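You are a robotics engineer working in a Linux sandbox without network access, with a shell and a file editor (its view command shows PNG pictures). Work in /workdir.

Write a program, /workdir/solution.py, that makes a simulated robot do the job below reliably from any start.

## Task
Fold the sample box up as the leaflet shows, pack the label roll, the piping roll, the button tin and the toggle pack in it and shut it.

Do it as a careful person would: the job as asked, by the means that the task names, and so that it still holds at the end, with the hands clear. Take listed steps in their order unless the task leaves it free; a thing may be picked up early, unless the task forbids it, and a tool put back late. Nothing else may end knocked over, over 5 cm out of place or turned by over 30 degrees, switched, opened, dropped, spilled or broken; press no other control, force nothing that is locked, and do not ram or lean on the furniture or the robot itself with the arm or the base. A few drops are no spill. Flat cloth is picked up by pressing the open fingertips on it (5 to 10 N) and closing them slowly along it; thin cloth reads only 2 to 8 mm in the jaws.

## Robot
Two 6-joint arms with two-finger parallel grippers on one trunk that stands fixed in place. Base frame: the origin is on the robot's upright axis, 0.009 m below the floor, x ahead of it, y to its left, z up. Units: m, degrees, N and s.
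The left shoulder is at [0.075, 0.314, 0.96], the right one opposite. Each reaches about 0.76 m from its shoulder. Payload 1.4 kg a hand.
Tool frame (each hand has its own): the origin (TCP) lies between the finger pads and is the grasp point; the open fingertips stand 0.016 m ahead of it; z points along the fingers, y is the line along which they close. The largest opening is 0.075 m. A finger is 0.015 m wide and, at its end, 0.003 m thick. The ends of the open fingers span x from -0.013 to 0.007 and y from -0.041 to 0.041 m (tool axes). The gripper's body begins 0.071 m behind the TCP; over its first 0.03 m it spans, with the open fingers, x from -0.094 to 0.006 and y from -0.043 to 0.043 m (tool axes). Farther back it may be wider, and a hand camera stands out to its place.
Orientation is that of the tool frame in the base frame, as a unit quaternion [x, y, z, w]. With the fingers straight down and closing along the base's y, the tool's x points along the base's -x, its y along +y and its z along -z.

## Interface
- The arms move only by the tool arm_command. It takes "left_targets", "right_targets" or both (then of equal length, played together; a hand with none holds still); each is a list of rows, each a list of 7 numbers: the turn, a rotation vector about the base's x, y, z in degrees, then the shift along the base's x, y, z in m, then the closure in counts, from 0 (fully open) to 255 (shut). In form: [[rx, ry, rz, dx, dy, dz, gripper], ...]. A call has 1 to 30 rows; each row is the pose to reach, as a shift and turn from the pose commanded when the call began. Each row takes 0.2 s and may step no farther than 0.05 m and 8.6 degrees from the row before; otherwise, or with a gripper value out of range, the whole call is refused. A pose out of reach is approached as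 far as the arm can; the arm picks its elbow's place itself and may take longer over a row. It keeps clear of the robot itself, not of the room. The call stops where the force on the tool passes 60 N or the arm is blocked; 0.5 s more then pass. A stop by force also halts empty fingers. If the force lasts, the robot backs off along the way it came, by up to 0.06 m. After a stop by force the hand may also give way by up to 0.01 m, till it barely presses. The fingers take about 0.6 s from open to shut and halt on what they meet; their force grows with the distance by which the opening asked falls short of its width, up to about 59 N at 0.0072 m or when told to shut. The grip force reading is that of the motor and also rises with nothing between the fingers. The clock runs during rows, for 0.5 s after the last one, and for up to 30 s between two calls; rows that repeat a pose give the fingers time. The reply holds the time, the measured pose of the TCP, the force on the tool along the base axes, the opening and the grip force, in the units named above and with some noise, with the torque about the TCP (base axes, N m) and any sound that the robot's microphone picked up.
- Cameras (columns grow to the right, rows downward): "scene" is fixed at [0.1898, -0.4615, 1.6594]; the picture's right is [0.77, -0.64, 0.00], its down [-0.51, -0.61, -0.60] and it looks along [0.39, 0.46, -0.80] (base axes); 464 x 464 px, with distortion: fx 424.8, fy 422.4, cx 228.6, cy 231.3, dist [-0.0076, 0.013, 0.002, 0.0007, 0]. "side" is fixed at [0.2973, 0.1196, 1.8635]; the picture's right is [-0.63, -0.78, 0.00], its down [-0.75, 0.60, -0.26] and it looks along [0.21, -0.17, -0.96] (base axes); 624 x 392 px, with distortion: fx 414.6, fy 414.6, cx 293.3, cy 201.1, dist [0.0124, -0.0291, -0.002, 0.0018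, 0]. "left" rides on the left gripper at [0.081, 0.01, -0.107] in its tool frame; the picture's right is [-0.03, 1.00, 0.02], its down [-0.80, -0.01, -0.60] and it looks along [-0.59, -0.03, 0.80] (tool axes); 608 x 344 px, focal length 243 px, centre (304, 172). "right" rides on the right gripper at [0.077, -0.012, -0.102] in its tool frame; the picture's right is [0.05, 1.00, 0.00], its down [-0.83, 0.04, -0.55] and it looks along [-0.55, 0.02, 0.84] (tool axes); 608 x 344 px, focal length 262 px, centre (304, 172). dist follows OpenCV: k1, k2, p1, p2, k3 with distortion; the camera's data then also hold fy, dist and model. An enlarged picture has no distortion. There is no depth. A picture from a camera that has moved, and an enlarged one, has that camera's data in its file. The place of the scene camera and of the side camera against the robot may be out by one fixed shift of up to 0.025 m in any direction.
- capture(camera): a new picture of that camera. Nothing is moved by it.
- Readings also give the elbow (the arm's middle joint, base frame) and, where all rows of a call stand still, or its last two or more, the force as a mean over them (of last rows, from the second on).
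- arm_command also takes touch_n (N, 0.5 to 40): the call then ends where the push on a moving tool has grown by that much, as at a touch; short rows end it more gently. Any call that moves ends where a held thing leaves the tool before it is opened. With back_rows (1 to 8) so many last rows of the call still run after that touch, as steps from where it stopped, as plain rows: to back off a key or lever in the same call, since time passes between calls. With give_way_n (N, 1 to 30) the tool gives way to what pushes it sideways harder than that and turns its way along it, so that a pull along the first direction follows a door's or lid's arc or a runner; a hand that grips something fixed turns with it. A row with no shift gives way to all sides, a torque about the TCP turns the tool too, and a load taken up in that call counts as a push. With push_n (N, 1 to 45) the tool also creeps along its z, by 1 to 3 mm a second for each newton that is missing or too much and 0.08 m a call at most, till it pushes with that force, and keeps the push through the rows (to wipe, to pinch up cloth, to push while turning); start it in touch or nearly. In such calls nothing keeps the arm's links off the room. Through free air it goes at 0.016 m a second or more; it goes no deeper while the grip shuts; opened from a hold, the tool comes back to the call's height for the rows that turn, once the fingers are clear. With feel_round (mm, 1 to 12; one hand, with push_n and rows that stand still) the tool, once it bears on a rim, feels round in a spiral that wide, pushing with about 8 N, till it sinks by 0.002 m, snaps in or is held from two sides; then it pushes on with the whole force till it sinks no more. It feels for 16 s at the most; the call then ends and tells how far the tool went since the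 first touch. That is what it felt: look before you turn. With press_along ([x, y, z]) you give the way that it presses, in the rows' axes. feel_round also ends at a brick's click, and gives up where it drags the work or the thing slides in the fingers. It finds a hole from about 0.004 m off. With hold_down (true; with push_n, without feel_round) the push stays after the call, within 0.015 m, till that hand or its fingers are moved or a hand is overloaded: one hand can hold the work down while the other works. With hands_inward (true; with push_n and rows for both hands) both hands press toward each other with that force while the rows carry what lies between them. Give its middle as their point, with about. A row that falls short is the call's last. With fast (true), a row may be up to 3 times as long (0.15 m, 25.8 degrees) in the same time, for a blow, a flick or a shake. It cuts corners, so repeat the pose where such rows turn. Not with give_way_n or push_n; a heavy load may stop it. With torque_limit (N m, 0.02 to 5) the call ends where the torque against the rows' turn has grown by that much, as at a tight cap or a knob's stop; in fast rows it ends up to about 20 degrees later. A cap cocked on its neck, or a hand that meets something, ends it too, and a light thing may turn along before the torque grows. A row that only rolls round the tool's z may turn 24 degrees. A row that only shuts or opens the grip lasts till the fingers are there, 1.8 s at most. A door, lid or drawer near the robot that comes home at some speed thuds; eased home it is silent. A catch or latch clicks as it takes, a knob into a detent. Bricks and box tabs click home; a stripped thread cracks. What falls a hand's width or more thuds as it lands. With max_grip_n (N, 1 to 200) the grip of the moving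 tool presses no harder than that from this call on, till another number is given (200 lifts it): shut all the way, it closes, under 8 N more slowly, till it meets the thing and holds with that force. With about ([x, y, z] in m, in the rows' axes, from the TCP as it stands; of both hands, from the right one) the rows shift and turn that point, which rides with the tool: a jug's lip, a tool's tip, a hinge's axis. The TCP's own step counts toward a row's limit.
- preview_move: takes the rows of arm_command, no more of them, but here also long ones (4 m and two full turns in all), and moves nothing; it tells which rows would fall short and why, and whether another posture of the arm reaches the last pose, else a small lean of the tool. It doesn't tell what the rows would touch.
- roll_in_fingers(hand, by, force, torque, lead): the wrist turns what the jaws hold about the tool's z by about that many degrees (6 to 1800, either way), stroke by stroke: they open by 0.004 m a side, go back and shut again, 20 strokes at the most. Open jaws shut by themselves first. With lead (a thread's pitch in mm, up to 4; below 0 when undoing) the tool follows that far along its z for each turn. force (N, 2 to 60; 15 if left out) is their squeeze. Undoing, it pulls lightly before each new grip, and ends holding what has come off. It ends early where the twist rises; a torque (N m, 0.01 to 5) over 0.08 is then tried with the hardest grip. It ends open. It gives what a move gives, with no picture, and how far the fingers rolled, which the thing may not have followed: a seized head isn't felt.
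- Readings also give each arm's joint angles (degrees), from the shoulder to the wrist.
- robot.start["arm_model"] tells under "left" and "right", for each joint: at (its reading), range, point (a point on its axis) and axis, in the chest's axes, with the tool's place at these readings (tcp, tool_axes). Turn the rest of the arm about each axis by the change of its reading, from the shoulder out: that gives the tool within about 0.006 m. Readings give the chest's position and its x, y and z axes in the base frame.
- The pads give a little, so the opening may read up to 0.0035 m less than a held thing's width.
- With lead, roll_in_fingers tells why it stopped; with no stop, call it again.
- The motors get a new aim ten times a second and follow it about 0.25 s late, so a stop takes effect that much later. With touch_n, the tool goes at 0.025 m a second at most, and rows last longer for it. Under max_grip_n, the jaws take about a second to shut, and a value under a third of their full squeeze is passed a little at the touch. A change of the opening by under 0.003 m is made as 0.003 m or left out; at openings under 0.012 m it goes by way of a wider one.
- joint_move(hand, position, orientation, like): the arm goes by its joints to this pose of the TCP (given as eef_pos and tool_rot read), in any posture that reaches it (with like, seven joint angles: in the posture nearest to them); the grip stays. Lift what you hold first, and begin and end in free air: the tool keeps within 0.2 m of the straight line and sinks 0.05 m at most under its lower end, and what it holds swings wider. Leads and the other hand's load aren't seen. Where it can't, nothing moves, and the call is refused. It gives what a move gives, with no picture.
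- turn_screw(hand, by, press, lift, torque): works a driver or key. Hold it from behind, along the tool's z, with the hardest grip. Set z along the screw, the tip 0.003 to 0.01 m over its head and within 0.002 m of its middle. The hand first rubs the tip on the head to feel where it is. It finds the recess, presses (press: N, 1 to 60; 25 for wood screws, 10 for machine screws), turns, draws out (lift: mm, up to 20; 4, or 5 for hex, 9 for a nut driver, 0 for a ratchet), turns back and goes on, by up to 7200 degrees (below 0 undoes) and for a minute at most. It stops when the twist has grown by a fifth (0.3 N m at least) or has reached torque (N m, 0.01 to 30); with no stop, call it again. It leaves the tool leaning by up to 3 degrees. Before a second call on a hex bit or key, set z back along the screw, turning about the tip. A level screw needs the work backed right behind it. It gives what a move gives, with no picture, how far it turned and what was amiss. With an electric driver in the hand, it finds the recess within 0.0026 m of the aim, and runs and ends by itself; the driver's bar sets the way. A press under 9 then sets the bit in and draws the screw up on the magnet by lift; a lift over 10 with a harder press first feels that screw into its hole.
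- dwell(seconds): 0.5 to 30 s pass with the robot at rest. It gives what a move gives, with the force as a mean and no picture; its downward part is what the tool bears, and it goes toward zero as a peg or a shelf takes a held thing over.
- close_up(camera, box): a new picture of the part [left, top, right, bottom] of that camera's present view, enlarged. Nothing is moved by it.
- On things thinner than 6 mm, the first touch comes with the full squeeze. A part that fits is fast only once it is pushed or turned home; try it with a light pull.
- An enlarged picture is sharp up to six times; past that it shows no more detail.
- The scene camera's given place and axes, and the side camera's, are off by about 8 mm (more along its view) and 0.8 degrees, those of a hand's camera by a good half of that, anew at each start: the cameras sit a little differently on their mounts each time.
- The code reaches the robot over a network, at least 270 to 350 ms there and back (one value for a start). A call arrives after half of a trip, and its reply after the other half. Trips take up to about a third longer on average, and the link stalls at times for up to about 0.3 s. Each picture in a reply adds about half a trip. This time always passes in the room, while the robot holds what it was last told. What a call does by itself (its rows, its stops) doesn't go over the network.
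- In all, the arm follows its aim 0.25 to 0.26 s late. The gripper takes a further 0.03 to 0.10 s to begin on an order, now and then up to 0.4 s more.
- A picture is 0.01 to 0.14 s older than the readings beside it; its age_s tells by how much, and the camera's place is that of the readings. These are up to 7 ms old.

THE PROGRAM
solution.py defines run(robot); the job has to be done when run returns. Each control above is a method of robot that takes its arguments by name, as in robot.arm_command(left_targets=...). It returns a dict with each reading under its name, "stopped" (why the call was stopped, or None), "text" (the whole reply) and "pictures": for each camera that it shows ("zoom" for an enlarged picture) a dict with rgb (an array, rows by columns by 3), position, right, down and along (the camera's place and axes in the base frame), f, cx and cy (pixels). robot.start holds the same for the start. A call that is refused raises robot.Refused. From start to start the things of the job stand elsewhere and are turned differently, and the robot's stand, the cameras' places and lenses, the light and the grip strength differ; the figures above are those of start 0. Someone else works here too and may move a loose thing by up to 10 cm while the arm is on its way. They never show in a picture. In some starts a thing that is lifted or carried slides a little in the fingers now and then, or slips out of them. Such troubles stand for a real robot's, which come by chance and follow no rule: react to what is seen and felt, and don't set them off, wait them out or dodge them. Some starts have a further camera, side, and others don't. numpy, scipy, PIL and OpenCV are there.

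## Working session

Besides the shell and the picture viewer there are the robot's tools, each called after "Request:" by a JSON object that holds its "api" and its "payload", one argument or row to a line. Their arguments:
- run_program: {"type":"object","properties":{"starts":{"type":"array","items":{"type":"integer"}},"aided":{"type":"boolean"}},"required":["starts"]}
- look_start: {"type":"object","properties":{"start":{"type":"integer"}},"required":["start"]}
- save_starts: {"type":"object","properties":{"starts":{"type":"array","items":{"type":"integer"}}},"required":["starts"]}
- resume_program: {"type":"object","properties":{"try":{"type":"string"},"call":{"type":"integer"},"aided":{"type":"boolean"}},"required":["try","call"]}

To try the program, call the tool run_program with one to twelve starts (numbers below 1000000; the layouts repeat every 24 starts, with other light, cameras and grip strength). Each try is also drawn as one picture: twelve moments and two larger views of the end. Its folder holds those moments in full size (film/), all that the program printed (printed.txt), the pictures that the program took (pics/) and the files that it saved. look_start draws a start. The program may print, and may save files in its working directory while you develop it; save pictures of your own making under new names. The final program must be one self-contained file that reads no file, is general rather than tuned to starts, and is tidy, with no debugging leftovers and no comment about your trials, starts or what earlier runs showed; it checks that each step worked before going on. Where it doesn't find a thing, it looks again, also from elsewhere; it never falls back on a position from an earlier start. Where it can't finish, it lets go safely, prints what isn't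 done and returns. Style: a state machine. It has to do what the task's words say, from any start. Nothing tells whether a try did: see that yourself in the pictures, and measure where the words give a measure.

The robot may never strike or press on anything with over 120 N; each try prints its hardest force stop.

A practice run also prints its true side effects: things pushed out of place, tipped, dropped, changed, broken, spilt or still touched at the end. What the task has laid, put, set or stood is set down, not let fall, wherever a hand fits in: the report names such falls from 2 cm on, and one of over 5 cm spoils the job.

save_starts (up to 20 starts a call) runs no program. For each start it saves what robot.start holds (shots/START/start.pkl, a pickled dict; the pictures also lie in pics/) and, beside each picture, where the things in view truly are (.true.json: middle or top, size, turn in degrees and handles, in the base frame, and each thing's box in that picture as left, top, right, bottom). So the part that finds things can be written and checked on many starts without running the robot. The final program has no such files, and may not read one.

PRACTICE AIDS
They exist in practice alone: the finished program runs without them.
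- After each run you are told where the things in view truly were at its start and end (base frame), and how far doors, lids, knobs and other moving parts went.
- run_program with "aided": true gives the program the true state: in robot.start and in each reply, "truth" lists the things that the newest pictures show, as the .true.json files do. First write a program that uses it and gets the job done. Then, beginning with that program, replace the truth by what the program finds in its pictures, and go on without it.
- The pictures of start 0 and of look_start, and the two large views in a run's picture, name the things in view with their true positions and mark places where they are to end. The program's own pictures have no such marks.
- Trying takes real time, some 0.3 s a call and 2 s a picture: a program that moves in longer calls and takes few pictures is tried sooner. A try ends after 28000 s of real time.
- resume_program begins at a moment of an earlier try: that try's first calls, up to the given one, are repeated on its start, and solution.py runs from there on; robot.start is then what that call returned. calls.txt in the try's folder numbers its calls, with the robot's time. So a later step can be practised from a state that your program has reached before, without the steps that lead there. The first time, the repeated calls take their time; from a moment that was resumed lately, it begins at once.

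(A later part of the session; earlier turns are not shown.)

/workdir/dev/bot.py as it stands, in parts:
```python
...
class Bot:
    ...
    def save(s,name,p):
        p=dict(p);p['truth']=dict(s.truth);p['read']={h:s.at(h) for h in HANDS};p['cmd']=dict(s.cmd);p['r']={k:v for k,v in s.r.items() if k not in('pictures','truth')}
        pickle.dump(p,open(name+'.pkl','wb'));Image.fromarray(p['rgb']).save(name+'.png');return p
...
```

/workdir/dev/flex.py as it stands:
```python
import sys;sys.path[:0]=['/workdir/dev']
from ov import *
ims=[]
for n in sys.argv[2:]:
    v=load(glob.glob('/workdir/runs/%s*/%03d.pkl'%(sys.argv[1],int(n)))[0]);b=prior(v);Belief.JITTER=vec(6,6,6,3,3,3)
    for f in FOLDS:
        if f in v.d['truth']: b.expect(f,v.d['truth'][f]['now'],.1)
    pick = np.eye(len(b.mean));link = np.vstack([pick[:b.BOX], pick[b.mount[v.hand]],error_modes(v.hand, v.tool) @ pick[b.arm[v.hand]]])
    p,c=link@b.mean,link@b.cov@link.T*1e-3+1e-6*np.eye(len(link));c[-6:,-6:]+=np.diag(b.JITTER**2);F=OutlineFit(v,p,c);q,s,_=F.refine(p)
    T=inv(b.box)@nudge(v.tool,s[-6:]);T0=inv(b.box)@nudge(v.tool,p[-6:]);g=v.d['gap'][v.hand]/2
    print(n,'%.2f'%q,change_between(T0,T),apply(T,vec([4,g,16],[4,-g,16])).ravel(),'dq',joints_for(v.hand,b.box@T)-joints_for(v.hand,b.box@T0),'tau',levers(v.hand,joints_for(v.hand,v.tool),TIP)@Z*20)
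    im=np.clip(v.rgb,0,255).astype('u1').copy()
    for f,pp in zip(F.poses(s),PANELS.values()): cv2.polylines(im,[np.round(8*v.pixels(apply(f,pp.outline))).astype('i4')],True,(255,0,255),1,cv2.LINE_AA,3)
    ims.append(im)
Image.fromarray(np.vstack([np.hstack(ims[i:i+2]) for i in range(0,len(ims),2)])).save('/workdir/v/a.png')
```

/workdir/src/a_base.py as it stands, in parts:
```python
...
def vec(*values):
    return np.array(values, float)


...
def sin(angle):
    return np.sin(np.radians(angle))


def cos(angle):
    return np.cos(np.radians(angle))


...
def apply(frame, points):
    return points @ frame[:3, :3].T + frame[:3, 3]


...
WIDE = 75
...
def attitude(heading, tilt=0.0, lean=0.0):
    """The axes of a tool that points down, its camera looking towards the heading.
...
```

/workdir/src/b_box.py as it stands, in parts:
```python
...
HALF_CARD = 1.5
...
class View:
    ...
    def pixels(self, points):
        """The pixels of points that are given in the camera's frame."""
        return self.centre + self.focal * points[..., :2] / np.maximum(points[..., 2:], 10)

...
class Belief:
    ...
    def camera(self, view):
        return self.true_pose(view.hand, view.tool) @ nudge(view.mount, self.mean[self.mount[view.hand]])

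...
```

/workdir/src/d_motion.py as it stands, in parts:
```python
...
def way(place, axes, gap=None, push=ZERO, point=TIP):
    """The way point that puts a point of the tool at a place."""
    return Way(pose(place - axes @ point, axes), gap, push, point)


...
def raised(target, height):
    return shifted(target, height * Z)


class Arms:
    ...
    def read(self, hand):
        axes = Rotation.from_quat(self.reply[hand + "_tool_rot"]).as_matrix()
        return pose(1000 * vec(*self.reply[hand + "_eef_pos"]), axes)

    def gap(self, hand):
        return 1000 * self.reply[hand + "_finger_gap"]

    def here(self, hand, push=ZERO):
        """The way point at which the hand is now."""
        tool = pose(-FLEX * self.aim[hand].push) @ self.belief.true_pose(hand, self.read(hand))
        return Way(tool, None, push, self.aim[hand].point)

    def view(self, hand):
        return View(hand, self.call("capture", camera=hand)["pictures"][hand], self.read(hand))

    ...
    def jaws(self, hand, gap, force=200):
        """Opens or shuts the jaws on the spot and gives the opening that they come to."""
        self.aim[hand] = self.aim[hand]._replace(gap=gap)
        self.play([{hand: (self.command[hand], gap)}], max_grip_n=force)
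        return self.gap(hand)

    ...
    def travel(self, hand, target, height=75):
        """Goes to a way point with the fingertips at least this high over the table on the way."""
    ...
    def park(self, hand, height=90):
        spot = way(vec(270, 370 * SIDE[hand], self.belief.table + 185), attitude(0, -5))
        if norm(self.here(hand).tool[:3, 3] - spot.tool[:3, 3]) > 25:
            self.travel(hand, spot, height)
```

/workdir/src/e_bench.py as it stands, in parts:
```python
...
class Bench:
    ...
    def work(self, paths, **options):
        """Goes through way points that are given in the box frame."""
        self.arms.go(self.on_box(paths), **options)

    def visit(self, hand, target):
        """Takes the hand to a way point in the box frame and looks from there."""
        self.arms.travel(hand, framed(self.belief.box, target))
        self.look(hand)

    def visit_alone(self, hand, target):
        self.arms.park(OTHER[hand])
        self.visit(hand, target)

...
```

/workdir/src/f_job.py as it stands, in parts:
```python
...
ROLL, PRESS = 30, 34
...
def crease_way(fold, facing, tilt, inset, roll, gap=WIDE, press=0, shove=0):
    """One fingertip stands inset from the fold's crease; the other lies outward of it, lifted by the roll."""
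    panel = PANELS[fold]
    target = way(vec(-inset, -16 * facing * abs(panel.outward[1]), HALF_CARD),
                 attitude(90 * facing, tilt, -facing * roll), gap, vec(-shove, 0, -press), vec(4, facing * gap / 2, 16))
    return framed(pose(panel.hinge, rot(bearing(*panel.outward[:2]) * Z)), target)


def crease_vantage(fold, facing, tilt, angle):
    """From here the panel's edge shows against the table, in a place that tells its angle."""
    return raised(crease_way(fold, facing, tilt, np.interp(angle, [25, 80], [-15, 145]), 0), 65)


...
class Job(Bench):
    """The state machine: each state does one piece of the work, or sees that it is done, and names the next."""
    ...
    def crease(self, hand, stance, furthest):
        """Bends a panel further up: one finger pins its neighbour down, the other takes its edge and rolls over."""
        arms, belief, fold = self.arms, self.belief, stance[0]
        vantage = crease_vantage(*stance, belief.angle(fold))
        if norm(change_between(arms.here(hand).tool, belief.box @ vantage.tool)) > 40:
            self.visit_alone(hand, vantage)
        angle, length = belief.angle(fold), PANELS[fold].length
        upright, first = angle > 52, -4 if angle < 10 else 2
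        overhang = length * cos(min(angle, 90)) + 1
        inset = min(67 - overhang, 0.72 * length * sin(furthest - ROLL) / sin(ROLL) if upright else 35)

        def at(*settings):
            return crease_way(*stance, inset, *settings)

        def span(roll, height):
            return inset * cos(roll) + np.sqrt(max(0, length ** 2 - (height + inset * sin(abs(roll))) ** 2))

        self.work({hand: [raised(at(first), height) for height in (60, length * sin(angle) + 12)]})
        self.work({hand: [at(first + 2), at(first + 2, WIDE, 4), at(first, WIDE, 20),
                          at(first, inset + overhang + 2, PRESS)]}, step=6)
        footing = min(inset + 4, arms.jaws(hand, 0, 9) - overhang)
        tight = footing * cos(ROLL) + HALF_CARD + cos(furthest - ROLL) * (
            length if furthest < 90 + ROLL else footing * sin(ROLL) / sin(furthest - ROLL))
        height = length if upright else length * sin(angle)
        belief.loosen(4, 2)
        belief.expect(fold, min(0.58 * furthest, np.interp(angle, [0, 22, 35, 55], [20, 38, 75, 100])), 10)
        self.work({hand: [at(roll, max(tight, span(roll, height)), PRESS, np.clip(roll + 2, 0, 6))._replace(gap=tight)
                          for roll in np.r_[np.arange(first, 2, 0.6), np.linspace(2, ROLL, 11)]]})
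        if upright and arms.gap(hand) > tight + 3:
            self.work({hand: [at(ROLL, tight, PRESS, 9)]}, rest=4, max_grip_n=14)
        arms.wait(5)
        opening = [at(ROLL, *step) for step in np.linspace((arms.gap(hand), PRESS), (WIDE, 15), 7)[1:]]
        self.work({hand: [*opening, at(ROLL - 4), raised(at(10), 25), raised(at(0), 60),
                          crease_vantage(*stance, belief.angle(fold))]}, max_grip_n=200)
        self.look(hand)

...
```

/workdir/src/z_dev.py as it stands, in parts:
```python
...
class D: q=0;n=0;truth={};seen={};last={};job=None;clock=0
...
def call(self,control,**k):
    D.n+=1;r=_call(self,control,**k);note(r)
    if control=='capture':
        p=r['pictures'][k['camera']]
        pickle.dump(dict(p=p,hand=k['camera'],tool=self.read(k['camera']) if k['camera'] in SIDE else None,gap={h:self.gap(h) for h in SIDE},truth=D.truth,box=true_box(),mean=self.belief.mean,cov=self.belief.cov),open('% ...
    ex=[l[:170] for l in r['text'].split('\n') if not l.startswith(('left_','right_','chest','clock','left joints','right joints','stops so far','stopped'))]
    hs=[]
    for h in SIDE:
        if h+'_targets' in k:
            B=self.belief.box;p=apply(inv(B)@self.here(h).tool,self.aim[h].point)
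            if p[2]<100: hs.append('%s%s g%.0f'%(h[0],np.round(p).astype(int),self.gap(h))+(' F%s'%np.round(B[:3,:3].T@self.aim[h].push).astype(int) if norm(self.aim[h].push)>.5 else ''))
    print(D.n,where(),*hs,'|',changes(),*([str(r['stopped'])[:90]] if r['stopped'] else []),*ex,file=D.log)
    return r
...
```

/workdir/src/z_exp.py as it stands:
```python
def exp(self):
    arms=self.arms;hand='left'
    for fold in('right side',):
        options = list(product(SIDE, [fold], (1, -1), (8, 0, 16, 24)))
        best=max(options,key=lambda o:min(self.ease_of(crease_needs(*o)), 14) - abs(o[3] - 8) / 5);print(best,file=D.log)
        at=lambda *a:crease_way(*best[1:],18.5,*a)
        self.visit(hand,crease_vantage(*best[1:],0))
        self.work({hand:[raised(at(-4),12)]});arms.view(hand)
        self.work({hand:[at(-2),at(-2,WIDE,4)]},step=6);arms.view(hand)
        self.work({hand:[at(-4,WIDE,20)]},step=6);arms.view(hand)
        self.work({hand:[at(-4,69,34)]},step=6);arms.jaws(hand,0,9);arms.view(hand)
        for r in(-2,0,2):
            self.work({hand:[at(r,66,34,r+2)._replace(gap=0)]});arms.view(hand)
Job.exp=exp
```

```bash
cd /workdir && ./lg; ls $(./last)
```

```text
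== exp 81 t271
('left', 'right side', 1, 16)
83 SEE l q1.00 moved [2 0 -1] err [-10 -3 -1 0]
86 exp:8 l[68 -4 5] g75 F[0 0 -4]
88 exp:9 l[72 -8 4] g74 F[0 0 -20]
90 exp:10 l[72 -13 -1] g70 F[0 0 -34]
91 exp:10 l[71 -12 -1] g64 F[0 0 -34]
93 exp:12 l[69 -12 0] g60 F[0 0 -34]
95 exp:12 l[68 -12 -1] g60 F[-2 0 -34] | rs=2
97 exp:12 l[67 -13 -1] g60 F[-4 0 -34] | rs=5
== end None 98
083.pkl
083.png
085.pkl
085.png
087.pkl
087.png
089.pkl
089.png
092.pkl
092.png
094.pkl
094.png
096.pkl
096.png
098.pkl
098.png
calls.txt
film
film.png
log.txt
pics
printed.txt
solution.py
state81
state98
```

```bash
cd /workdir && python3 dev/flex.py 060 85 87 89 92 94 96 98 98; grep -n "^8[4-7]\b" runs/059_start4/calls.txt | cut -c1-300;  grep -n "^9[0-5]\b" runs/060_start4/calls.txt | cut -c1-300
```

```text
85 0.98 [ 0.9 -0.5 -0.3  0.2  0.1 -0.1] [ 69.5  -2.5  13.2 144.3  -2.2   7.7] dq [ 0.2 -0.1  0.3 -0.3  0.2  0.1] tau [ 0.  -9.8 -5.2 -0.4  0.2 -0. ]
87 0.97 [ 0.  -0.4 -1.1  0.2  0.4 -0.1] [ 67.8  -4.6   3.2 142.6  -4.5   0.4] dq [ 0.2  0.   0.2 -0.2  0.4  0. ] tau [ 0.  -9.8 -5.2 -0.5  0.1 -0. ]
89 0.97 [-3.9  3.3  4.   0.7  0.3  0.3] [ 68.1  -4.7   3.1 142.5  -4.5   0.3] dq [-0.4 -0.7  0.4 -0.2  0.6 -0.2] tau [ 0.  -9.7 -5.  -0.3  0.  -0. ]
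92 0.96 [-1.2  7.7 12.3  1.8  0.   0.4] [ 72.3  -4.3   2.7 136.1  -4.    0.4] dq [-0.2 -1.4 -0.1 -0.   1.  -0.1] tau [ 0.  -9.6 -4.9 -0.3  0.  -0. ]
94 0.94 [ 0.8  6.7 11.7  1.8 -0.   0.1] [ 73.   -4.5   2.6 133.4  -4.2   1. ] dq [-0.  -1.4 -0.1 -0.1  0.9 -0.1] tau [ 0.  -9.6 -5.  -0.4  0.  -0. ]
96 0.95 [ 1.9  6.6 11.8  2.  -0.2  0.1] [ 72.8  -4.9   2.4 133.   -4.5   1.9] dq [ 0.1 -1.5  0.1 -0.4  0.9  0. ] tau [ 0.  -9.6 -5.  -0.5  0.   0. ]
98 0.94 [ 3.7  8.  12.5  2.2 -0.5  0.1] [ 72.8  -4.2   2.6 132.9  -3.9   4.5] dq [ 0.1 -1.5 -0.1 -0.7  0.7  0.1] tau [ 0.  -9.6 -5.1 -0.5 -0.1  0. ]
98 0.94 [ 3.7  8.  12.5  2.2 -0.5  0.1] [ 72.8  -4.2   2.6 132.9  -3.9   4.5] dq [ 0.1 -1.5 -0.1 -0.7  0.7  0.1] tau [ 0.  -9.6 -5.1 -0.5 -0.1  0. ]
84:84 277.8 s arm_command
85:85 281.6 s arm_command
86:86 287.6 s arm_command
87:87 292.9 s arm_command
90:90 285.4 s arm_command
91:91 291.8 s arm_command
92:92 292.2 s capture
93:93 294.3 s arm_command
94:94 294.6 s capture
95:95 296.3 s arm_command
```

```bash
cd /workdir; python3 - <<'E'
p='src/f_job.py';s=open(p).read()
s=s.replace('''at(first, WIDE, 20),
                          at(first, inset + overhang + 2, PRESS)]}, step=6)
''','''at(first, WIDE, PRESS, 6)]}, step=6)
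        if first < 0:
            arms.jaws(hand, inset + overhang - 6, 16)
''').replace("np.clip(roll + 2, 0, 6)","6").replace("np.arange(first, 2, 0.6)","np.arange(first, 2)")
open(p,'w').write(s)
p='src/z_dev.py';s=open(p).read()
s=s.replace("hs.append('%s%s g%.0f'%(h[0],np.round(p).astype(int),self.gap(h))","hs.append('%s%s g%.0f/%.0f'%(h[0],np.round(p).astype(int),self.gap(h),r[h+'_finger_force'])")
s=s.replace("p=apply(inv(B)@self.here(h).tool,self.aim[h].point)","pt=self.aim[h].point.copy();pt[1]=np.sign(pt[1])*self.gap(h)/2;p=apply(inv(B)@self.here(h).tool,pt)")
open(p,'w').write(s)
E
: > src/z_exp.py; ./build "resume='059_start4/state81',ticks=4,until='fold_front'"
```

```text
(no output)
```

Request:
{"api": "resume_program", "payload": {
  "try": "059_start4",
  "call": 81,
  "aided": true
}}

```text
start 4: the program ran to its end; ended at 402 s after 34 calls; force stops 0; side effects: none; picture: runs/061_start4/film.png
truly, at the start (base frame, m): sample box middle [0.449, 0.05, 0.732], turned -105.0 degrees; label roll middle [0.387, -0.375, 0.741]; sample box inside top [0.451, 0.049, 0.734], turned -105.0 degrees; piping roll middle [0.368, -0.205, 0.741]; button tin middle [0.266, 0.217, 0.741], turned 17.0 degrees; toggle pack middle [0.411, 0.26, 0.741], turned 160.0 degrees; sample box right side middle [0.421, -0.057, 0.732], turned to 0.0 degrees (shut 90.0, open 0.0); sample box right front ear middle [0.326, -0.031, 0.732], turned to -0.0 degrees (shut 90.0, open 0.0); sample box inner wall middle [0.305, 0.088, 0.732], turned to 0.0 degrees (shut 90.0, open 0.0); sample box left front ear middle [0.383, 0.181, 0.732], turned to -0.0 degrees (shut 90.0, open 0.0); sample box wall top middle [0.331, 0.081, 0.732], turned to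 -0.0 degrees (shut 90.0, open 0.0); sample box front wall middle [0.357, 0.074, 0.732], turned to -0.0 degrees (shut 90.0, open 0.0); sample box right back ear middle [0.512, -0.081, 0.732], turned to 0.0 degrees (shut 90.0, open 0.0); sample box left side middle [0.477, 0.156, 0.732], turned to 0.0 degrees (shut 90.0, open 0.0); sample box right lid wing middle [0.605, -0.095, 0.732], turned to 0.0 degrees (shut 90.0, open 0.0); sample box back wall middle [0.541, 0.025, 0.732], turned to -0.0 degrees (shut 90.0, open 0.0)
truly, at the end (base frame, m): sample box middle [0.448, 0.049, 0.733], turned -105.0 degrees; label roll middle [0.387, -0.375, 0.741]; sample box inside top [0.45, 0.048, 0.734], turned -105.0 degrees; piping roll middle [0.451, -0.298, 0.741]; button tin middle [0.285, 0.362, 0.741], turned 115.0 degrees; toggle pack middle [0.408, 0.364, 0.741], turned -169.0 degrees; sample box right side middle [0.42, -0.058, 0.733], turned to 0.0 degrees (shut 90.0, open 0.0); sample box right front ear middle [0.326, -0.032, 0.733], turned to -0.0 degrees (shut 90.0, open 0.0); sample box right back ear middle [0.511, -0.082, 0.733], turned to 0.0 degrees (shut 90.0, open 0.0); sample box front wall middle [0.356, 0.074, 0.733], turned to 0.0 degrees (shut 90.0, open 0.0); sample box back wall middle [0.54, 0.024, 0.733], turned to -0.0 degrees (shut 90.0, open 0.0); sample box wall top middle [0.331, 0.081, 0.733], turned to -0.0 degrees (shut 90.0, open 0.0); sample box right lid wing middle [0.604, -0.097, 0.733], turned to 0.0 degrees (shut 90.0, open 0.0); sample box inner wall middle [0.305, 0.088, 0.733], turned to -0.0 degrees (shut 90.0, open 0.0); sample box left side middle [0.472, 0.136, 0.756], turned to 80.0 degrees (shut 90.0, open 0.0); sample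 box lid middle [0.627, 0.0, 0.732], turned to 0.0 degrees (shut 90.0, open 0.0)
truly, parts that move: sample box right side turns from 90 (shut) to 0 (open) degrees: 0 at the start, 0 to 0.1 on the way, 0 at the end; sample box right front ear turns from 90 (shut) to 0 (open) degrees: -0 at the start, -0 to -0 on the way, -0 at the end; sample box inner wall turns from 90 (shut) to 0 (open) degrees: 0 at the start, 0 to 0 on the way, -0 at the end; sample box left front ear turns from 90 (shut) to 0 (open) degrees: -0 at the start, -0.5 to -0 on the way, -0.4 at the end; sample box wall top turns from 90 (shut) to 0 (open) degrees: -0 at the start, -0 to -0 on the way, -0 at the end; sample box front wall turns from 90 (shut) to 0 (open) degrees: -0 at the start, -0 to -0 on the way, 0 at the end; sample box right back ear turns from 90 (shut) to 0 (open) degrees: 0 at the start, 0 to 0 on the way, 0 at the end; sample box left side turns from 90 (shut) to 0 (open) degrees: 0 at the start, 0 to 80.1 on the way, 80 at the end
```

```bash
cd /workdir && ./lg
```

```text
== fold_sides 81 t271
83 SEE l q1.00 moved [1 0 -1] err [-10 -3 -1 0]
85 crease:18 l[67 -11 -2] g75/0 F[-6 0 -34]
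86 crease:20 l[72 -11 -2] g62/7 F[-6 0 -34]
87 crease:21 l[72 -11 -2] g62/6 F[-6 0 -34]
88 crease:27 l[69 -14 -1] g11/0 F[-6 0 -34]
91 SEE l q1.00 moved [0 2 0] err [-11 -3 -1 0]
== fold_sides 91 t306
93 crease:18 l[65 -11 -2] g74/0 F[-6 0 -34]
94 crease:20 l[71 -11 -2] g62/6 F[-6 0 -34]
95 crease:21 l[71 -11 -2] g62/5 F[-6 0 -34]
96 crease:27 l[68 -14 -2] g19/0 F[-6 0 -34]
99 SEE l q1.00 moved [1 0 0] err [-11 -3 -1 0]
== fold_sides 99 t338
101 crease:18 l[67 -10 -2] g75/0 F[-6 0 -34]
102 crease:20 l[72 -9 -2] g63/7 F[-6 0 -34]
103 crease:21 l[72 -10 -2] g62/5 F[-6 0 -34]
104 crease:27 l[70 -12 -2] g17/0 F[-6 0 -34]
107 SEE l q1.00 moved [0 0 0] err [-11 -3 -1 -1]
== fold_sides 107 t369
109 crease:18 l[65 -11 -2] g75/0 F[-6 0 -34]
110 crease:20 l[71 -10 -2] g62/7 F[-6 0 -34]
111 crease:21 l[71 -10 -2] g62/6 F[-6 0 -34]
112 crease:27 l[68 -13 -2] g21/0 F[-6 0 -34]
115 SEE l q1.00 moved [1 0 0] err [-11 -3 -1 -1]
== end fold_sides 115
```

```bash
cd /workdir; python3 - <<'E'
p='src/f_job.py';s=open(p).read()
s=s.replace('''        self.work({hand: [at(first + 2), at(first + 2, WIDE, 4), at(first, WIDE, PRESS, 6)]}, step=6)
        if first < 0:
            arms.jaws(hand, inset + overhang - 6, 16)
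''','''        self.work({hand: [at(first + 1), at(first + 1, WIDE, 4), at(first, WIDE, PRESS)]}, step=6)
        if first < 0:
            self.work({hand: [at(first, gap, PRESS, shove) for gap, shove in np.linspace((71, 1), (59, 5), 4)]})
''').replace("arms.jaws(hand, 0, 9) - overhang","arms.jaws(hand, 0, 11) - overhang").replace("-4 if angle < 10","-3.5 if angle < 10").replace("min(67 - overhang","min(69 - overhang")
open(p,'w').write(s)
E
./build "resume='059_start4/state81',ticks=4,until='fold_front'"
```

```text
(no output)
```

Request:
{"api": "resume_program", "payload": {
  "try": "059_start4",
  "call": 81,
  "aided": true
}}

```text
start 4: the program ran to its end; ended at 401 s after 34 calls; force stops 0; side effects: none; picture: runs/062_start4/film.png
truly, at the start (base frame, m): sample box middle [0.449, 0.05, 0.732], turned -105.0 degrees; label roll middle [0.387, -0.375, 0.741]; sample box inside top [0.451, 0.049, 0.734], turned -105.0 degrees; piping roll middle [0.368, -0.205, 0.741]; button tin middle [0.266, 0.217, 0.741], turned 17.0 degrees; toggle pack middle [0.411, 0.26, 0.741], turned 160.0 degrees; sample box right side middle [0.421, -0.057, 0.732], turned to 0.0 degrees (shut 90.0, open 0.0); sample box right front ear middle [0.326, -0.031, 0.732], turned to -0.0 degrees (shut 90.0, open 0.0); sample box inner wall middle [0.305, 0.088, 0.732], turned to 0.0 degrees (shut 90.0, open 0.0); sample box left front ear middle [0.383, 0.181, 0.732], turned to -0.0 degrees (shut 90.0, open 0.0); sample box wall top middle [0.331, 0.081, 0.732], turned to -0.0 degrees (shut 90.0, open 0.0); sample box front wall middle [0.357, 0.074, 0.732], turned to -0.0 degrees (shut 90.0, open 0.0); sample box right back ear middle [0.512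, -0.081, 0.732], turned to 0.0 degrees (shut 90.0, open 0.0); sample box left side middle [0.477, 0.156, 0.732], turned to 0.0 degrees (shut 90.0, open 0.0); sample box right lid wing middle [0.605, -0.095, 0.732], turned to 0.0 degrees (shut 90.0, open 0.0); sample box back wall middle [0.541, 0.025, 0.732], turned to -0.0 degrees (shut 90.0, open 0.0)
truly, at the end (base frame, m): sample box middle [0.448, 0.05, 0.733], turned -105.0 degrees; label roll middle [0.387, -0.375, 0.741]; sample box inside top [0.45, 0.05, 0.734], turned -105.0 degrees; piping roll middle [0.451, -0.298, 0.741]; button tin middle [0.285, 0.362, 0.741], turned 115.0 degrees; toggle pack middle [0.408, 0.364, 0.741], turned -169.0 degrees; sample box right side middle [0.42, -0.057, 0.733], turned to 0.0 degrees (shut 90.0, open 0.0); sample box right front ear middle [0.326, -0.032, 0.733], turned to 0.0 degrees (shut 90.0, open 0.0); sample box right back ear middle [0.512, -0.08, 0.733], turned to 0.0 degrees (shut 90.0, open 0.0); sample box front wall middle [0.356, 0.074, 0.733], turned to 0.0 degrees (shut 90.0, open 0.0); sample box back wall middle [0.54, 0.026, 0.733], turned to 0.0 degrees (shut 90.0, open 0.0); sample box wall top middle [0.33, 0.081, 0.733], turned to -0.0 degrees (shut 90.0, open 0.0); sample box right lid wing middle [0.605, -0.094, 0.733], turned to 0.0 degrees (shut 90.0, open 0.0); sample box inner wall middle [0.305, 0.088, 0.733], turned to -0.0 degrees (shut 90.0, open 0.0); sample box left side middle [0.471, 0.138, 0.756], turned to 80.1 degrees (shut 90.0, open 0.0); sample box lid middle [0.627, 0.003, 0.733], turned to -0.0 degrees (shut 90.0, open 0.0)
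truly, parts that move: sample box right side turns from 90 (shut) to 0 (open) degrees: 0 at the start, 0 to 0.9 on the way, 0 at the end; sample box right front ear turns from 90 (shut) to 0 (open) degrees: -0 at the start, -0 to -0 on the way, 0 at the end; sample box inner wall turns from 90 (shut) to 0 (open) degrees: 0 at the start, 0 to 0 on the way, -0 at the end; sample box left front ear turns from 90 (shut) to 0 (open) degrees: -0 at the start, -0.5 to -0 on the way, -0.4 at the end; sample box wall top turns from 90 (shut) to 0 (open) degrees: -0 at the start, -0 to -0 on the way, -0 at the end; sample box front wall turns from 90 (shut) to 0 (open) degrees: -0 at the start, -0 to -0 on the way, 0 at the end; sample box right back ear turns from 90 (shut) to 0 (open) degrees: 0 at the start, 0 to 0 on the way, 0 at the end; sample box left side turns from 90 (shut) to 0 (open) degrees: 0 at the start, 0 to 80.1 on the way, 80.1 at the end
```

```bash
cd /workdir && ./lg
```

```text
== fold_sides 81 t271
83 SEE l q0.99 moved [1 0 -1] err [-10 -3 -1 0]
85 crease:18 l[68 -11 -2] g75/0 F[0 0 -34]
86 crease:20 l[68 -10 -1] g61/10 F[-5 0 -34]
87 crease:21 l[68 -11 -1] g61/10 F[-5 0 -34]
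88 crease:27 l[66 -13 -2] g22/0 F[-6 0 -34]
91 SEE l q0.99 moved [0 1 0] err [-11 -3 0 -1]
== fold_sides 91 t306
93 crease:18 l[68 -10 -2] g74/0 F[0 0 -34]
94 crease:20 l[69 -9 -1] g61/10 F[-5 0 -34]
95 crease:21 l[68 -9 -1] g61/10 F[-5 0 -34]
96 crease:27 l[66 -11 -2] g20/0 F[-6 0 -34]
99 SEE l q1.00 moved [1 0 0] err [-11 -3 -1 -1]
== fold_sides 99 t337
101 crease:18 l[69 -9 -2] g75/0 F[0 0 -34]
102 crease:20 l[69 -8 -1] g61/10 F[-5 0 -34]
103 crease:21 l[69 -8 -1] g61/11 F[-5 0 -34]
104 crease:27 l[66 -11 -2] g23/0 F[-6 0 -34]
107 SEE l q0.99 moved [0 0 0] err [-11 -3 -1 0]
== fold_sides 107 t369
109 crease:18 l[69 -9 -1] g74/0 F[0 0 -34]
110 crease:20 l[69 -8 -1] g60/10 F[-5 0 -34]
111 crease:21 l[69 -8 -1] g60/10 F[-5 0 -34] | box[448 50 732 -105 0]
112 crease:27 l[67 -11 -2] g21/0 F[-6 0 -34]
115 SEE l q0.99 moved [1 0 0] err [-11 -3 -1 -1]
== end fold_sides 115
```

```bash
cd /workdir && cat > src/z_exp.py <<'E'
def exp(self):
    arms=self.arms;hand='left';st=('right side',1,16)
    at=lambda *a:crease_way(*st,20.5,*a)
    self.visit(hand,crease_vantage(*st,0));first=-3.5
    self.work({hand:[raised(at(first),12)]})
    self.work({hand: [at(first + 1), at(first + 1, WIDE, 4), at(first, WIDE, PRESS)]}, step=6);arms.view(hand)
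    self.work({hand: [at(first, gap, PRESS, shove) for gap, shove in np.linspace((71, 1), (59, 5), 4)]});arms.view(hand)
    arms.jaws(hand,0,11);arms.view(hand)
    for r in(-3.5,-2,-.5,1,4):
        self.work({hand:[at(r,68,34,6)._replace(gap=22)]});arms.view(hand)
Job.exp=exp
E
./build "resume='059_start4/state81',ticks=1,state='exp'"
```

```text
(no output)
```

Request:
{"api": "resume_program", "payload": {
  "try": "059_start4",
  "call": 81,
  "aided": true
}}

```text
start 4: the program ran to its end; ended at 301 s after 19 calls; force stops 0; side effects: trim box is still touched; trim box right side is still touched; picture: runs/063_start4/film.png
truly, at the start (base frame, m): sample box middle [0.449, 0.05, 0.732], turned -105.0 degrees; label roll middle [0.387, -0.375, 0.741]; sample box inside top [0.451, 0.049, 0.734], turned -105.0 degrees; piping roll middle [0.368, -0.205, 0.741]; button tin middle [0.266, 0.217, 0.741], turned 17.0 degrees; toggle pack middle [0.411, 0.26, 0.741], turned 160.0 degrees; sample box right side middle [0.421, -0.057, 0.732], turned to 0.0 degrees (shut 90.0, open 0.0); sample box right front ear middle [0.326, -0.031, 0.732], turned to -0.0 degrees (shut 90.0, open 0.0); sample box inner wall middle [0.305, 0.088, 0.732], turned to 0.0 degrees (shut 90.0, open 0.0); sample box left front ear middle [0.383, 0.181, 0.732], turned to -0.0 degrees (shut 90.0, open 0.0); sample box wall top middle [0.331, 0.081, 0.732], turned to -0.0 degrees (shut 90.0, open 0.0); sample box front wall middle [0.357, 0.074, 0.732], turned to -0.0 degrees (shut 90.0, open 0.0); sample box right back ear middle [0.512, -0.081, 0.732], turned to 0.0 degrees (shut 90.0, open 0.0); sample box left side middle [0.477, 0.156, 0.732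], turned to 0.0 degrees (shut 90.0, open 0.0); sample box right lid wing middle [0.605, -0.095, 0.732], turned to 0.0 degrees (shut 90.0, open 0.0); sample box back wall middle [0.541, 0.025, 0.732], turned to -0.0 degrees (shut 90.0, open 0.0)
truly, at the end (base frame, m): sample box middle [0.448, 0.048, 0.732], turned -105.0 degrees; label roll middle [0.387, -0.375, 0.741]; sample box inside top [0.45, 0.048, 0.734], turned -105.0 degrees; piping roll middle [0.451, -0.298, 0.741]; button tin middle [0.285, 0.362, 0.741], turned 115.0 degrees; toggle pack middle [0.408, 0.364, 0.741], turned -169.0 degrees; sample box right side middle [0.42, -0.058, 0.736], turned to 7.4 degrees (shut 90.0, open 0.0); sample box right front ear middle [0.326, -0.033, 0.736], turned to 0.0 degrees (shut 90.0, open 0.0); sample box right back ear middle [0.512, -0.082, 0.736], turned to 0.0 degrees (shut 90.0, open 0.0); sample box front wall middle [0.356, 0.072, 0.733], turned to 0.0 degrees (shut 90.0, open 0.0); sample box back wall middle [0.54, 0.024, 0.732], turned to 0.0 degrees (shut 90.0, open 0.0); sample box wall top middle [0.33, 0.079, 0.733], turned to -0.0 degrees (shut 90.0, open 0.0); sample box inner wall middle [0.304, 0.086, 0.733], turned to -0.0 degrees (shut 90.0, open 0.0); sample box right lid wing middle [0.604, -0.097, 0.733], turned to 0.0 degrees (shut 90.0, open 0.0); sample box left side middle [0.471, 0.136, 0.756], turned to 80.1 degrees (shut 90.0, open 0.0); sample box lid middle [0.627, 0.001, 0.733], turned to -0.0 degrees (shut 90.0, open 0.0)
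truly, parts that move: sample box right side turns from 90 (shut) to 0 (open) degrees: 0 at the start, 0 to 7.4 on the way, 7.4 at the end; sample box right front ear turns from 90 (shut) to 0 (open) degrees: -0 at the start, -0 to -0 on the way, 0 at the end; sample box inner wall turns from 90 (shut) to 0 (open) degrees: 0 at the start, 0 to 0 on the way, -0 at the end; sample box left front ear turns from 90 (shut) to 0 (open) degrees: -0 at the start, -0.5 to -0 on the way, -0.5 at the end; sample box wall top turns from 90 (shut) to 0 (open) degrees: -0 at the start, -0 to -0 on the way, -0 at the end; sample box front wall turns from 90 (shut) to 0 (open) degrees: -0 at the start, -0 to -0 on the way, 0 at the end; sample box right back ear turns from 90 (shut) to 0 (open) degrees: 0 at the start, 0 to 0 on the way, 0 at the end; sample box left side turns from 90 (shut) to 0 (open) degrees: 0 at the start, 0 to 80.1 on the way, 80.1 at the end
```

```bash
cd /workdir && ./lg; python3 dev/flex.py 063 86 88 90 92 94 96 98 100 | sed 's/dq.*//'
```

```text
== exp 81 t271
83 SEE l q1.00 moved [1 0 -1] err [-10 -3 -1 0]
85 exp:5 l[70 -11 -2] g75/0 F[0 0 -34]
87 exp:6 l[68 -11 0] g61/12 F[-5 0 -34]
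89 exp:7 l[68 -11 -1] g61/12 F[-5 0 -34]
91 exp:9 l[70 -11 -2] g61/8 F[-6 0 -34]
93 exp:9 l[68 -11 -1] g61/8 F[-6 0 -34]
95 exp:9 l[68 -11 -1] g61/8 F[-6 0 -34] | rs=2
97 exp:9 l[68 -11 -1] g61/8 F[-6 0 -34] | rs=4
99 exp:9 l[67 -12 -1] g61/7 F[-6 0 -34] | rs=7
== end None 100
86 0.97 [-2.   8.4 12.5  1.9  0.   0.4] [ 67.5  -2.8   2.4 142.3  -2.8   0.1] 
88 0.94 [ 4.6  7.7 11.9  2.1 -0.5  0. ] [ 71.8  -2.4   2.7 133.2  -2.4   1.1] 
90 0.94 [ 4.7  7.6 12.   2.1 -0.6  0. ] [ 71.8  -2.4   2.6 133.2  -2.5   1.1] 
92 0.93 [ 4.   7.  13.3  2.  -0.6  0. ] [ 72.5  -3.1   2.6 133.4  -3.2   0.3] 
94 0.94 [ 5.6  7.3 12.1  2.1 -0.7 -0.1] [ 72.6  -2.6   2.7 133.6  -2.6   1.2] 
96 0.93 [ 5.4  7.7 12.3  2.3 -0.6 -0. ] [ 72.4  -2.6   2.8 133.2  -2.6   2.3] 
98 0.93 [ 5.9  7.6 12.3  2.2 -0.7 -0.1] [ 72.5  -2.9   2.7 133.3  -2.9   3.5] 
100 0.93 [ 6.6  8.2 12.8  2.3 -0.9 -0.1] [ 72.3  -2.7   2.7 132.8  -2.7   6.4] 
```

```bash
cd /workdir; python3 - <<'E'
p='src/f_job.py';s=open(p).read()
a=s.index("        footing = min(");b=s.index("        height = length if upright")
s=s[:a]+'''        tight = inset * cos(ROLL) + HALF_CARD + cos(furthest - ROLL) * (
            length if furthest < 90 + ROLL else inset * sin(ROLL) / sin(furthest - ROLL))
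        arms.jaws(hand, tight, 12)
'''+s[b:]
open(p,'w').write(s)
E
: > src/z_exp.py; ./build "resume='059_start4/state81',ticks=7,until='fold_front'"
```

```text
(no output)
```

Request:
{"api": "resume_program", "payload": {
  "try": "059_start4",
  "call": 81,
  "aided": true
}}

```text
start 4: the program ran to its end; ended at 493 s after 58 calls; force stops 0; side effects: none; picture: runs/064_start4/film.png
truly, at the start (base frame, m): sample box middle [0.449, 0.05, 0.732], turned -105.0 degrees; label roll middle [0.387, -0.375, 0.741]; sample box inside top [0.451, 0.049, 0.734], turned -105.0 degrees; piping roll middle [0.368, -0.205, 0.741]; button tin middle [0.266, 0.217, 0.741], turned 17.0 degrees; toggle pack middle [0.411, 0.26, 0.741], turned 160.0 degrees; sample box right side middle [0.421, -0.057, 0.732], turned to 0.0 degrees (shut 90.0, open 0.0); sample box right front ear middle [0.326, -0.031, 0.732], turned to -0.0 degrees (shut 90.0, open 0.0); sample box inner wall middle [0.305, 0.088, 0.732], turned to 0.0 degrees (shut 90.0, open 0.0); sample box left front ear middle [0.383, 0.181, 0.732], turned to -0.0 degrees (shut 90.0, open 0.0); sample box wall top middle [0.331, 0.081, 0.732], turned to -0.0 degrees (shut 90.0, open 0.0); sample box front wall middle [0.357, 0.074, 0.732], turned to -0.0 degrees (shut 90.0, open 0.0); sample box right back ear middle [0.512, -0.081, 0.732], turned to 0.0 degrees (shut 90.0, open 0.0); sample box left side middle [0.477, 0.156, 0.732], turned to 0.0 degrees (shut 90.0, open 0.0); sample box right lid wing middle [0.605, -0.095, 0.732], turned to 0.0 degrees (shut 90.0, open 0.0); sample box back wall middle [0.541, 0.025, 0.732], turned to -0.0 degrees (shut 90.0, open 0.0)
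truly, at the end (base frame, m): sample box middle [0.449, 0.053, 0.733], turned -105.0 degrees; label roll middle [0.387, -0.375, 0.741]; sample box inside top [0.45, 0.052, 0.734], turned -105.0 degrees; piping roll middle [0.451, -0.298, 0.741]; button tin middle [0.285, 0.362, 0.741], turned 115.0 degrees; toggle pack middle [0.408, 0.364, 0.741], turned -169.0 degrees; sample box right side middle [0.421, -0.054, 0.733], turned to 0.1 degrees (shut 90.0, open 0.0); sample box right back ear middle [0.512, -0.078, 0.733], turned to 0.0 degrees (shut 90.0, open 0.0); sample box right front ear middle [0.327, -0.029, 0.733], turned to 0.0 degrees (shut 90.0, open 0.0); sample box front wall middle [0.357, 0.077, 0.733], turned to 0.0 degrees (shut 90.0, open 0.0); sample box back wall middle [0.541, 0.029, 0.733], turned to -0.0 degrees (shut 90.0, open 0.0); sample box wall top middle [0.331, 0.084, 0.733], turned to -0.0 degrees (shut 90.0, open 0.0); sample box right lid wing middle [0.606, -0.091, 0.733], turned to 0.0 degrees (shut 90.0, open 0.0); sample box inner wall middle [0.305, 0.091, 0.733], turned to -0.0 degrees (shut 90.0, open 0.0); sample box left side middle [0.472, 0.14, 0.756], turned to 80.0 degrees (shut 90.0, open 0.0); sample box lid middle [0.628, 0.006, 0.733], turned to 0.0 degrees (shut 90.0, open 0.0)
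truly, parts that move: sample box right side turns from 90 (shut) to 0 (open) degrees: 0 at the start, 0 to 0.8 on the way, 0.1 at the end; sample box right front ear turns from 90 (shut) to 0 (open) degrees: -0 at the start, -0 to -0 on the way, 0 at the end; sample box inner wall turns from 90 (shut) to 0 (open) degrees: 0 at the start, 0 to 0 on the way, -0 at the end; sample box left front ear turns from 90 (shut) to 0 (open) degrees: -0 at the start, -0.5 to -0 on the way, -0.4 at the end; sample box wall top turns from 90 (shut) to 0 (open) degrees: -0 at the start, -0 to -0 on the way, -0 at the end; sample box front wall turns from 90 (shut) to 0 (open) degrees: -0 at the start, -0 to -0 on the way, 0 at the end; sample box right back ear turns from 90 (shut) to 0 (open) degrees: 0 at the start, 0 to 0 on the way, 0 at the end; sample box left side turns from 90 (shut) to 0 (open) degrees: 0 at the start, 0 to 80.1 on the way, 80 at the end
```

```bash
cd /workdir && ./lg
```

```text
== fold_sides 81 t271
83 SEE l q0.99 moved [1 0 -1] err [-10 -3 -1 0]
85 crease:18 l[69 -10 -2] g75/0 F[0 0 -34]
86 crease:20 l[69 -10 -1] g61/10 F[-5 0 -34]
87 crease:23 l[69 -10 -1] g61/10 F[-5 0 -34]
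88 crease:27 l[67 -12 -2] g20/0 F[-6 0 -34]
91 SEE l q0.99 moved [0 1 0] err [-10 -3 -1 0]
== fold_sides 91 t305
93 crease:18 l[69 -9 -2] g74/0 F[0 0 -34]
94 crease:20 l[69 -9 -1] g61/11 F[-5 0 -34]
95 crease:23 l[69 -9 -1] g61/11 F[-5 0 -34]
96 crease:27 l[67 -11 -2] g21/0 F[-6 0 -34]
99 SEE l q1.00 moved [1 1 0] err [-11 -3 -1 -1]
== fold_sides 99 t337
101 crease:18 l[70 -9 -1] g75/0 F[0 0 -34]
102 crease:20 l[68 -9 -1] g61/11 F[-5 0 -34]
103 crease:23 l[68 -9 -1] g61/12 F[-5 0 -34]
104 crease:27 l[66 -11 -2] g23/0 F[-6 0 -34]
106 crease:33 l[104 -1 67] g75/0 | box[448 50 733 -105 0]
107 SEE l q0.98 moved [1 0 0] err [-11 -3 -1 0]
== fold_sides 107 t368
109 crease:18 l[70 -9 -1] g75/0 F[0 0 -34]
110 crease:20 l[69 -8 -1] g60/11 F[-5 0 -34]
111 crease:23 l[69 -8 -1] g60/11 F[-5 0 -34]
112 crease:27 l[67 -11 -2] g17/0 F[-6 0 -34]
115 SEE l q1.00 moved [0 0 0] err [-11 -3 -1 0]
== fold_sides 115 t399
117 crease:18 l[69 -9 -2] g75/0 F[0 0 -34]
118 crease:20 l[69 -8 -1] g60/10 F[-5 0 -34]
119 crease:23 l[69 -9 -1] g60/10 F[-5 0 -34]
120 crease:27 l[67 -11 -2] g21/0 F[-6 0 -34]
123 SEE l q1.00 moved [0 0 0] err [-11 -3 -1 -1]
== fold_sides 123 t430
125 crease:18 l[68 -10 -1] g75/0 F[0 0 -34]
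126 crease:20 l[68 -10 -1] g61/10 F[-5 0 -34]
127 crease:23 l[68 -10 -1] g61/10 F[-5 0 -34]
128 crease:27 l[66 -12 -2] g20/0 F[-6 0 -34]
131 SEE l q1.00 moved [1 0 0] err [-11 -3 -1 -1]
== fold_sides 131 t461
133 crease:18 l[69 -11 -2] g75/0 F[0 0 -34]
134 crease:20 l[69 -10 -1] g61/10 F[-5 0 -34]
135 crease:23 l[69 -10 -1] g61/10 F[-5 0 -34]
136 crease:27 l[67 -12 -2] g17/0 F[-6 0 -34]
138 crease:33 l[104 1 66] g75/0 | box[449 53 733 -105 0]
139 SEE l q1.00 moved [1 0 0] err [-11 -3 -1 -1]
== end fold_sides 139
```

```bash
cd /workdir && cat > src/z_exp.py <<'E'
def exp(self):
    arms=self.arms;hand='left';st=('right side',1,16)
    at=lambda *a:crease_way(*st,20.5,*a)
    self.visit(hand,crease_vantage(*st,0));first=-3.5
    for N,S,G,cmd in((34,6,12,14),(34,6,12,0),(42,8,16,0)):
        self.work({hand:[raised(at(first),12)]},max_grip_n=200)
        self.work({hand: [at(first + 1), at(first + 1, WIDE, 4), at(first, WIDE, N)]+[at(first, gap, N, shove) for gap, shove in np.linspace((71, 1), (59, S), 4)]}, step=6)
        arms.jaws(hand,cmd,G)
        R=np.r_[np.arange(first, 2), np.linspace(2, ROLL, 11)]
        for r in(R[:8],R[8:10],R[10:12],R[12:14],R[14:]):
            self.work({hand:[at(x,61-max(0,x)**2/300,N,S)._replace(gap=cmd) for x in r]})
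            if arms.gap(hand)<50: break
        else: return
        self.work({hand:[at(r[-1],75,10),at(0),raised(at(0),20)]},max_grip_n=200)
Job.exp=exp
E
./build "resume='059_start4/state81',ticks=1,state='exp'"
```

```text
(no output)
```

Request:
{"api": "resume_program", "payload": {
  "try": "059_start4",
  "call": 81,
  "aided": true
}}

```text
start 4: the program ran to its end; ended at 342 s after 22 calls; force stops 0; side effects: the hand isn't clear of trim box; picture: runs/065_start4/film.png
truly, at the start (base frame, m): sample box middle [0.449, 0.05, 0.732], turned -105.0 degrees; label roll middle [0.387, -0.375, 0.741]; sample box inside top [0.451, 0.049, 0.734], turned -105.0 degrees; piping roll middle [0.368, -0.205, 0.741]; button tin middle [0.266, 0.217, 0.741], turned 17.0 degrees; toggle pack middle [0.411, 0.26, 0.741], turned 160.0 degrees; sample box right side middle [0.421, -0.057, 0.732], turned to 0.0 degrees (shut 90.0, open 0.0); sample box right front ear middle [0.326, -0.031, 0.732], turned to -0.0 degrees (shut 90.0, open 0.0); sample box inner wall middle [0.305, 0.088, 0.732], turned to 0.0 degrees (shut 90.0, open 0.0); sample box left front ear middle [0.383, 0.181, 0.732], turned to -0.0 degrees (shut 90.0, open 0.0); sample box wall top middle [0.331, 0.081, 0.732], turned to -0.0 degrees (shut 90.0, open 0.0); sample box front wall middle [0.357, 0.074, 0.732], turned to -0.0 degrees (shut 90.0, open 0.0); sample box right back ear middle [0.512, -0.081, 0.732], turned to 0.0 degrees (shut 90.0, open 0.0); sample box left side middle [0.477, 0.156, 0.732], turned to 0.0 degrees (shut 90.0, open 0.0); sample box right lid wing middle [0.605, -0.095, 0.732], turned to 0.0 degrees (shut 90.0, open 0.0); sample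 box back wall middle [0.541, 0.025, 0.732], turned to -0.0 degrees (shut 90.0, open 0.0)
truly, at the end (base frame, m): sample box middle [0.448, 0.05, 0.733], turned -105.0 degrees; label roll middle [0.387, -0.375, 0.741]; sample box inside top [0.45, 0.049, 0.734], turned -105.0 degrees; piping roll middle [0.451, -0.298, 0.741]; button tin middle [0.285, 0.362, 0.741], turned 115.0 degrees; toggle pack middle [0.408, 0.364, 0.741], turned -169.0 degrees; sample box right side middle [0.42, -0.057, 0.733], turned to 0.1 degrees (shut 90.0, open 0.0); sample box right back ear middle [0.512, -0.081, 0.733], turned to 0.0 degrees (shut 90.0, open 0.0); sample box right front ear middle [0.326, -0.032, 0.733], turned to -0.0 degrees (shut 90.0, open 0.0); sample box front wall middle [0.356, 0.074, 0.733], turned to 0.0 degrees (shut 90.0, open 0.0); sample box back wall middle [0.54, 0.025, 0.733], turned to 0.0 degrees (shut 90.0, open 0.0); sample box wall top middle [0.33, 0.081, 0.733], turned to -0.0 degrees (shut 90.0, open 0.0); sample box inner wall middle [0.305, 0.087, 0.733], turned to -0.0 degrees (shut 90.0, open 0.0); sample box right lid wing middle [0.605, -0.095, 0.733], turned to 0.0 degrees (shut 90.0, open 0.0); sample box left side middle [0.471, 0.137, 0.756], turned to 80.0 degrees (shut 90.0, open 0.0); sample box lid middle [0.628, 0.003, 0.733], turned to -0.0 degrees (shut 90.0, open 0.0)
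truly, parts that move: sample box right side turns from 90 (shut) to 0 (open) degrees: 0 at the start, 0 to 14.6 on the way, 0.1 at the end; sample box right front ear turns from 90 (shut) to 0 (open) degrees: -0 at the start, -0 to -0 on the way, -0 at the end; sample box inner wall turns from 90 (shut) to 0 (open) degrees: 0 at the start, 0 to 0 on the way, -0 at the end; sample box left front ear turns from 90 (shut) to 0 (open) degrees: -0 at the start, -0.5 to -0 on the way, -0.4 at the end; sample box wall top turns from 90 (shut) to 0 (open) degrees: -0 at the start, -0 to -0 on the way, -0 at the end; sample box front wall turns from 90 (shut) to 0 (open) degrees: -0 at the start, -0 to -0 on the way, 0 at the end; sample box right back ear turns from 90 (shut) to 0 (open) degrees: 0 at the start, 0 to 0 on the way, 0 at the end; sample box left side turns from 90 (shut) to 0 (open) degrees: 0 at the start, 0 to 80.1 on the way, 80 at the end
```

```bash
cd /workdir && ./lg
```

```text
== exp 81 t271
83 SEE l q1.00 moved [2 0 -1] err [-9 -3 -1 0]
85 exp:6 l[68 -10 -1] g61/13 F[-6 0 -34]
86 exp:7 l[68 -10 -1] g61/13 F[-6 0 -34]
87 exp:10 l[66 -11 -1] g61/12 F[-6 0 -34] | rs=9
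88 exp:10 l[66 -12 -1] g42/0 F[-6 0 -34] | rs=0
91 exp:6 l[69 -9 -1] g60/6 F[-6 0 -34]
92 exp:7 l[69 -9 -1] g59/13 F[-6 0 -34]
93 exp:10 l[68 -10 -1] g59/12 F[-6 0 -34] | rs=9
94 exp:10 l[67 -11 -1] g56/0 F[-6 0 -34] | rs=0
95 exp:10 l[68 -11 -1] g23/0 F[-6 0 -34]
98 exp:6 l[67 -10 -1] g61/14 F[-8 0 -42]
99 exp:7 l[67 -10 -1] g61/14 F[-8 0 -42]
100 exp:10 l[65 -11 -1] g61/12 F[-8 0 -42] | rs=8
101 exp:10 l[64 -12 -1] g61/10 F[-8 0 -42] | rs=15
102 exp:10 l[64 -12 -2] g32/0 F[-8 0 -42] | rs=0 box[448 50 732 -105 0]
== end None 103
```

```bash
cd /workdir; ls runs/05[5-7]*/ runs/05[5-7]*/pics | tr '\n' ' '; ls -t v | head -20 | tr '\n' ' '
```

```text
runs/055_start4/: 053.pkl 053.png 055.pkl 055.png 057.pkl 057.png 061.pkl 061.png 063.pkl 063.png 065.pkl 065.png 067.pkl 067.png 071.pkl 071.png 073.pkl 073.png 075.pkl 075.png 077.pkl 077.png 081.pkl 081.png 083.pkl 083.png 085.pkl 085.png 087.pkl 087.png 091.pkl 091.png 093.pkl 093.png calls.txt film film.png log.txt pics printed.txt solution.py state51 state63 state73 state83 state93  runs/055_start4/pics: 074_left.json 074_left.png 076_left.json 076_left.png 078_left.json 078_left.png 084_left.json 084_left.png 086_left.json 086_left.png 088_left.json 088_left.png 091_left.json 091_left.png 096_left.json 096_left.png 099_left.json 099_left.png 101_left.json 101_left.png 103_left.json 103_left.png 108_left.json 108_left.png 111_left.json 111_left.png 113_left.json 113_left.png 115_left.json 115_left.png 120_left.json 120_left.png 123_left.json 123_left.png  runs/056_start4/: 053.pkl 053.png calls.txt film film.png log.txt pics printed.txt solution.py state51 state63 z057.png z059.png z061.png z063.png  runs/056_start4/pics: 074_left.json 074_left.png 079_zoom.json 079_zoom.png 081_zoom.json 081_zoom.png 084_zoom.json 084_zoom.png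 086_zoom.json 086_zoom.png  runs/057_start4/: 066.pkl 066.png 069.pkl 069.png 072.pkl 072.png 075.pkl 075.png calls.txt film film.png log.txt pics printed.txt solution.py state63 state75 z065.png z068.png z071.png z074.png  runs/057_start4/pics: 087_zoom.json 087_zoom.png 089_zoom.json 089_zoom.png 090_left.json 090_left.png 092_zoom.json 092_zoom.png 093_left.json 093_left.png 096_zoom.json 096_zoom.png 097_left.json 097_left.png 099_zoom.json 099_zoom.png 100_left.json 100_left.png a.png m.png blank.png b.png 
```

```bash
cd /workdir && cat > src/z_exp.py <<'E'
def exp(self):
    arms=self.arms;b=self.belief
    arms.travel('left',way(vec(330,60,b.table+130),attitude(0),WIDE))
    R=attitude(60,45);cam=vec(330,97,b.table+150)-130*vec(cos(60),sin(60),0)
    arms.travel('right',way(cam,R,WIDE,point=vec(80,-10,-105)));v=arms.view('right')
    p=v.pixels(apply(inv(b.camera(v)),apply(arms.here('left').tool,vec(0,37.5,0))))
    z=arms.call('close_up',camera='right',box=[int(p[0]-50),int(p[1]-45),int(p[0]+50),int(p[1]+45)]);Image.fromarray(z['pictures']['zoom']['rgb']).save('z.png')
    arms.park('right');hand='right'
    for tilt,first in((16,-3.5),(0,-3.5),(-10,-3.5),(-20,-3.5)):
        st=('right side',1,tilt);at=lambda *a:crease_way(*st,20.5,*a);N,S,G=25,2,6
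        if tilt==16: self.visit_alone(hand,crease_vantage(*st,0))
        else: self.visit(hand,raised(at(first),50))
        self.work({hand:[raised(at(first),12)]},max_grip_n=200)
        self.work({hand: [at(first + 1), at(first + 1, WIDE, 4), at(first, WIDE, N)]+[at(first, gap, N, shove) for gap, shove in np.linspace((71, 1), (59, S), 4)]}, step=6)
        arms.jaws(hand,0,G)
        for r in(0,3,6,8):
            self.work({hand:[at(r,61,N,S)._replace(gap=0)]},turn=1.2)
            if D.truth['right side']['now']<.5: break
        self.work({hand:[at(r,75,10),at(0),raised(at(0),20)]},max_grip_n=200)
Job.exp=exp
E
./build "resume='059_start4/state81',ticks=1,state='exp'"
```

```text
(no output)
```

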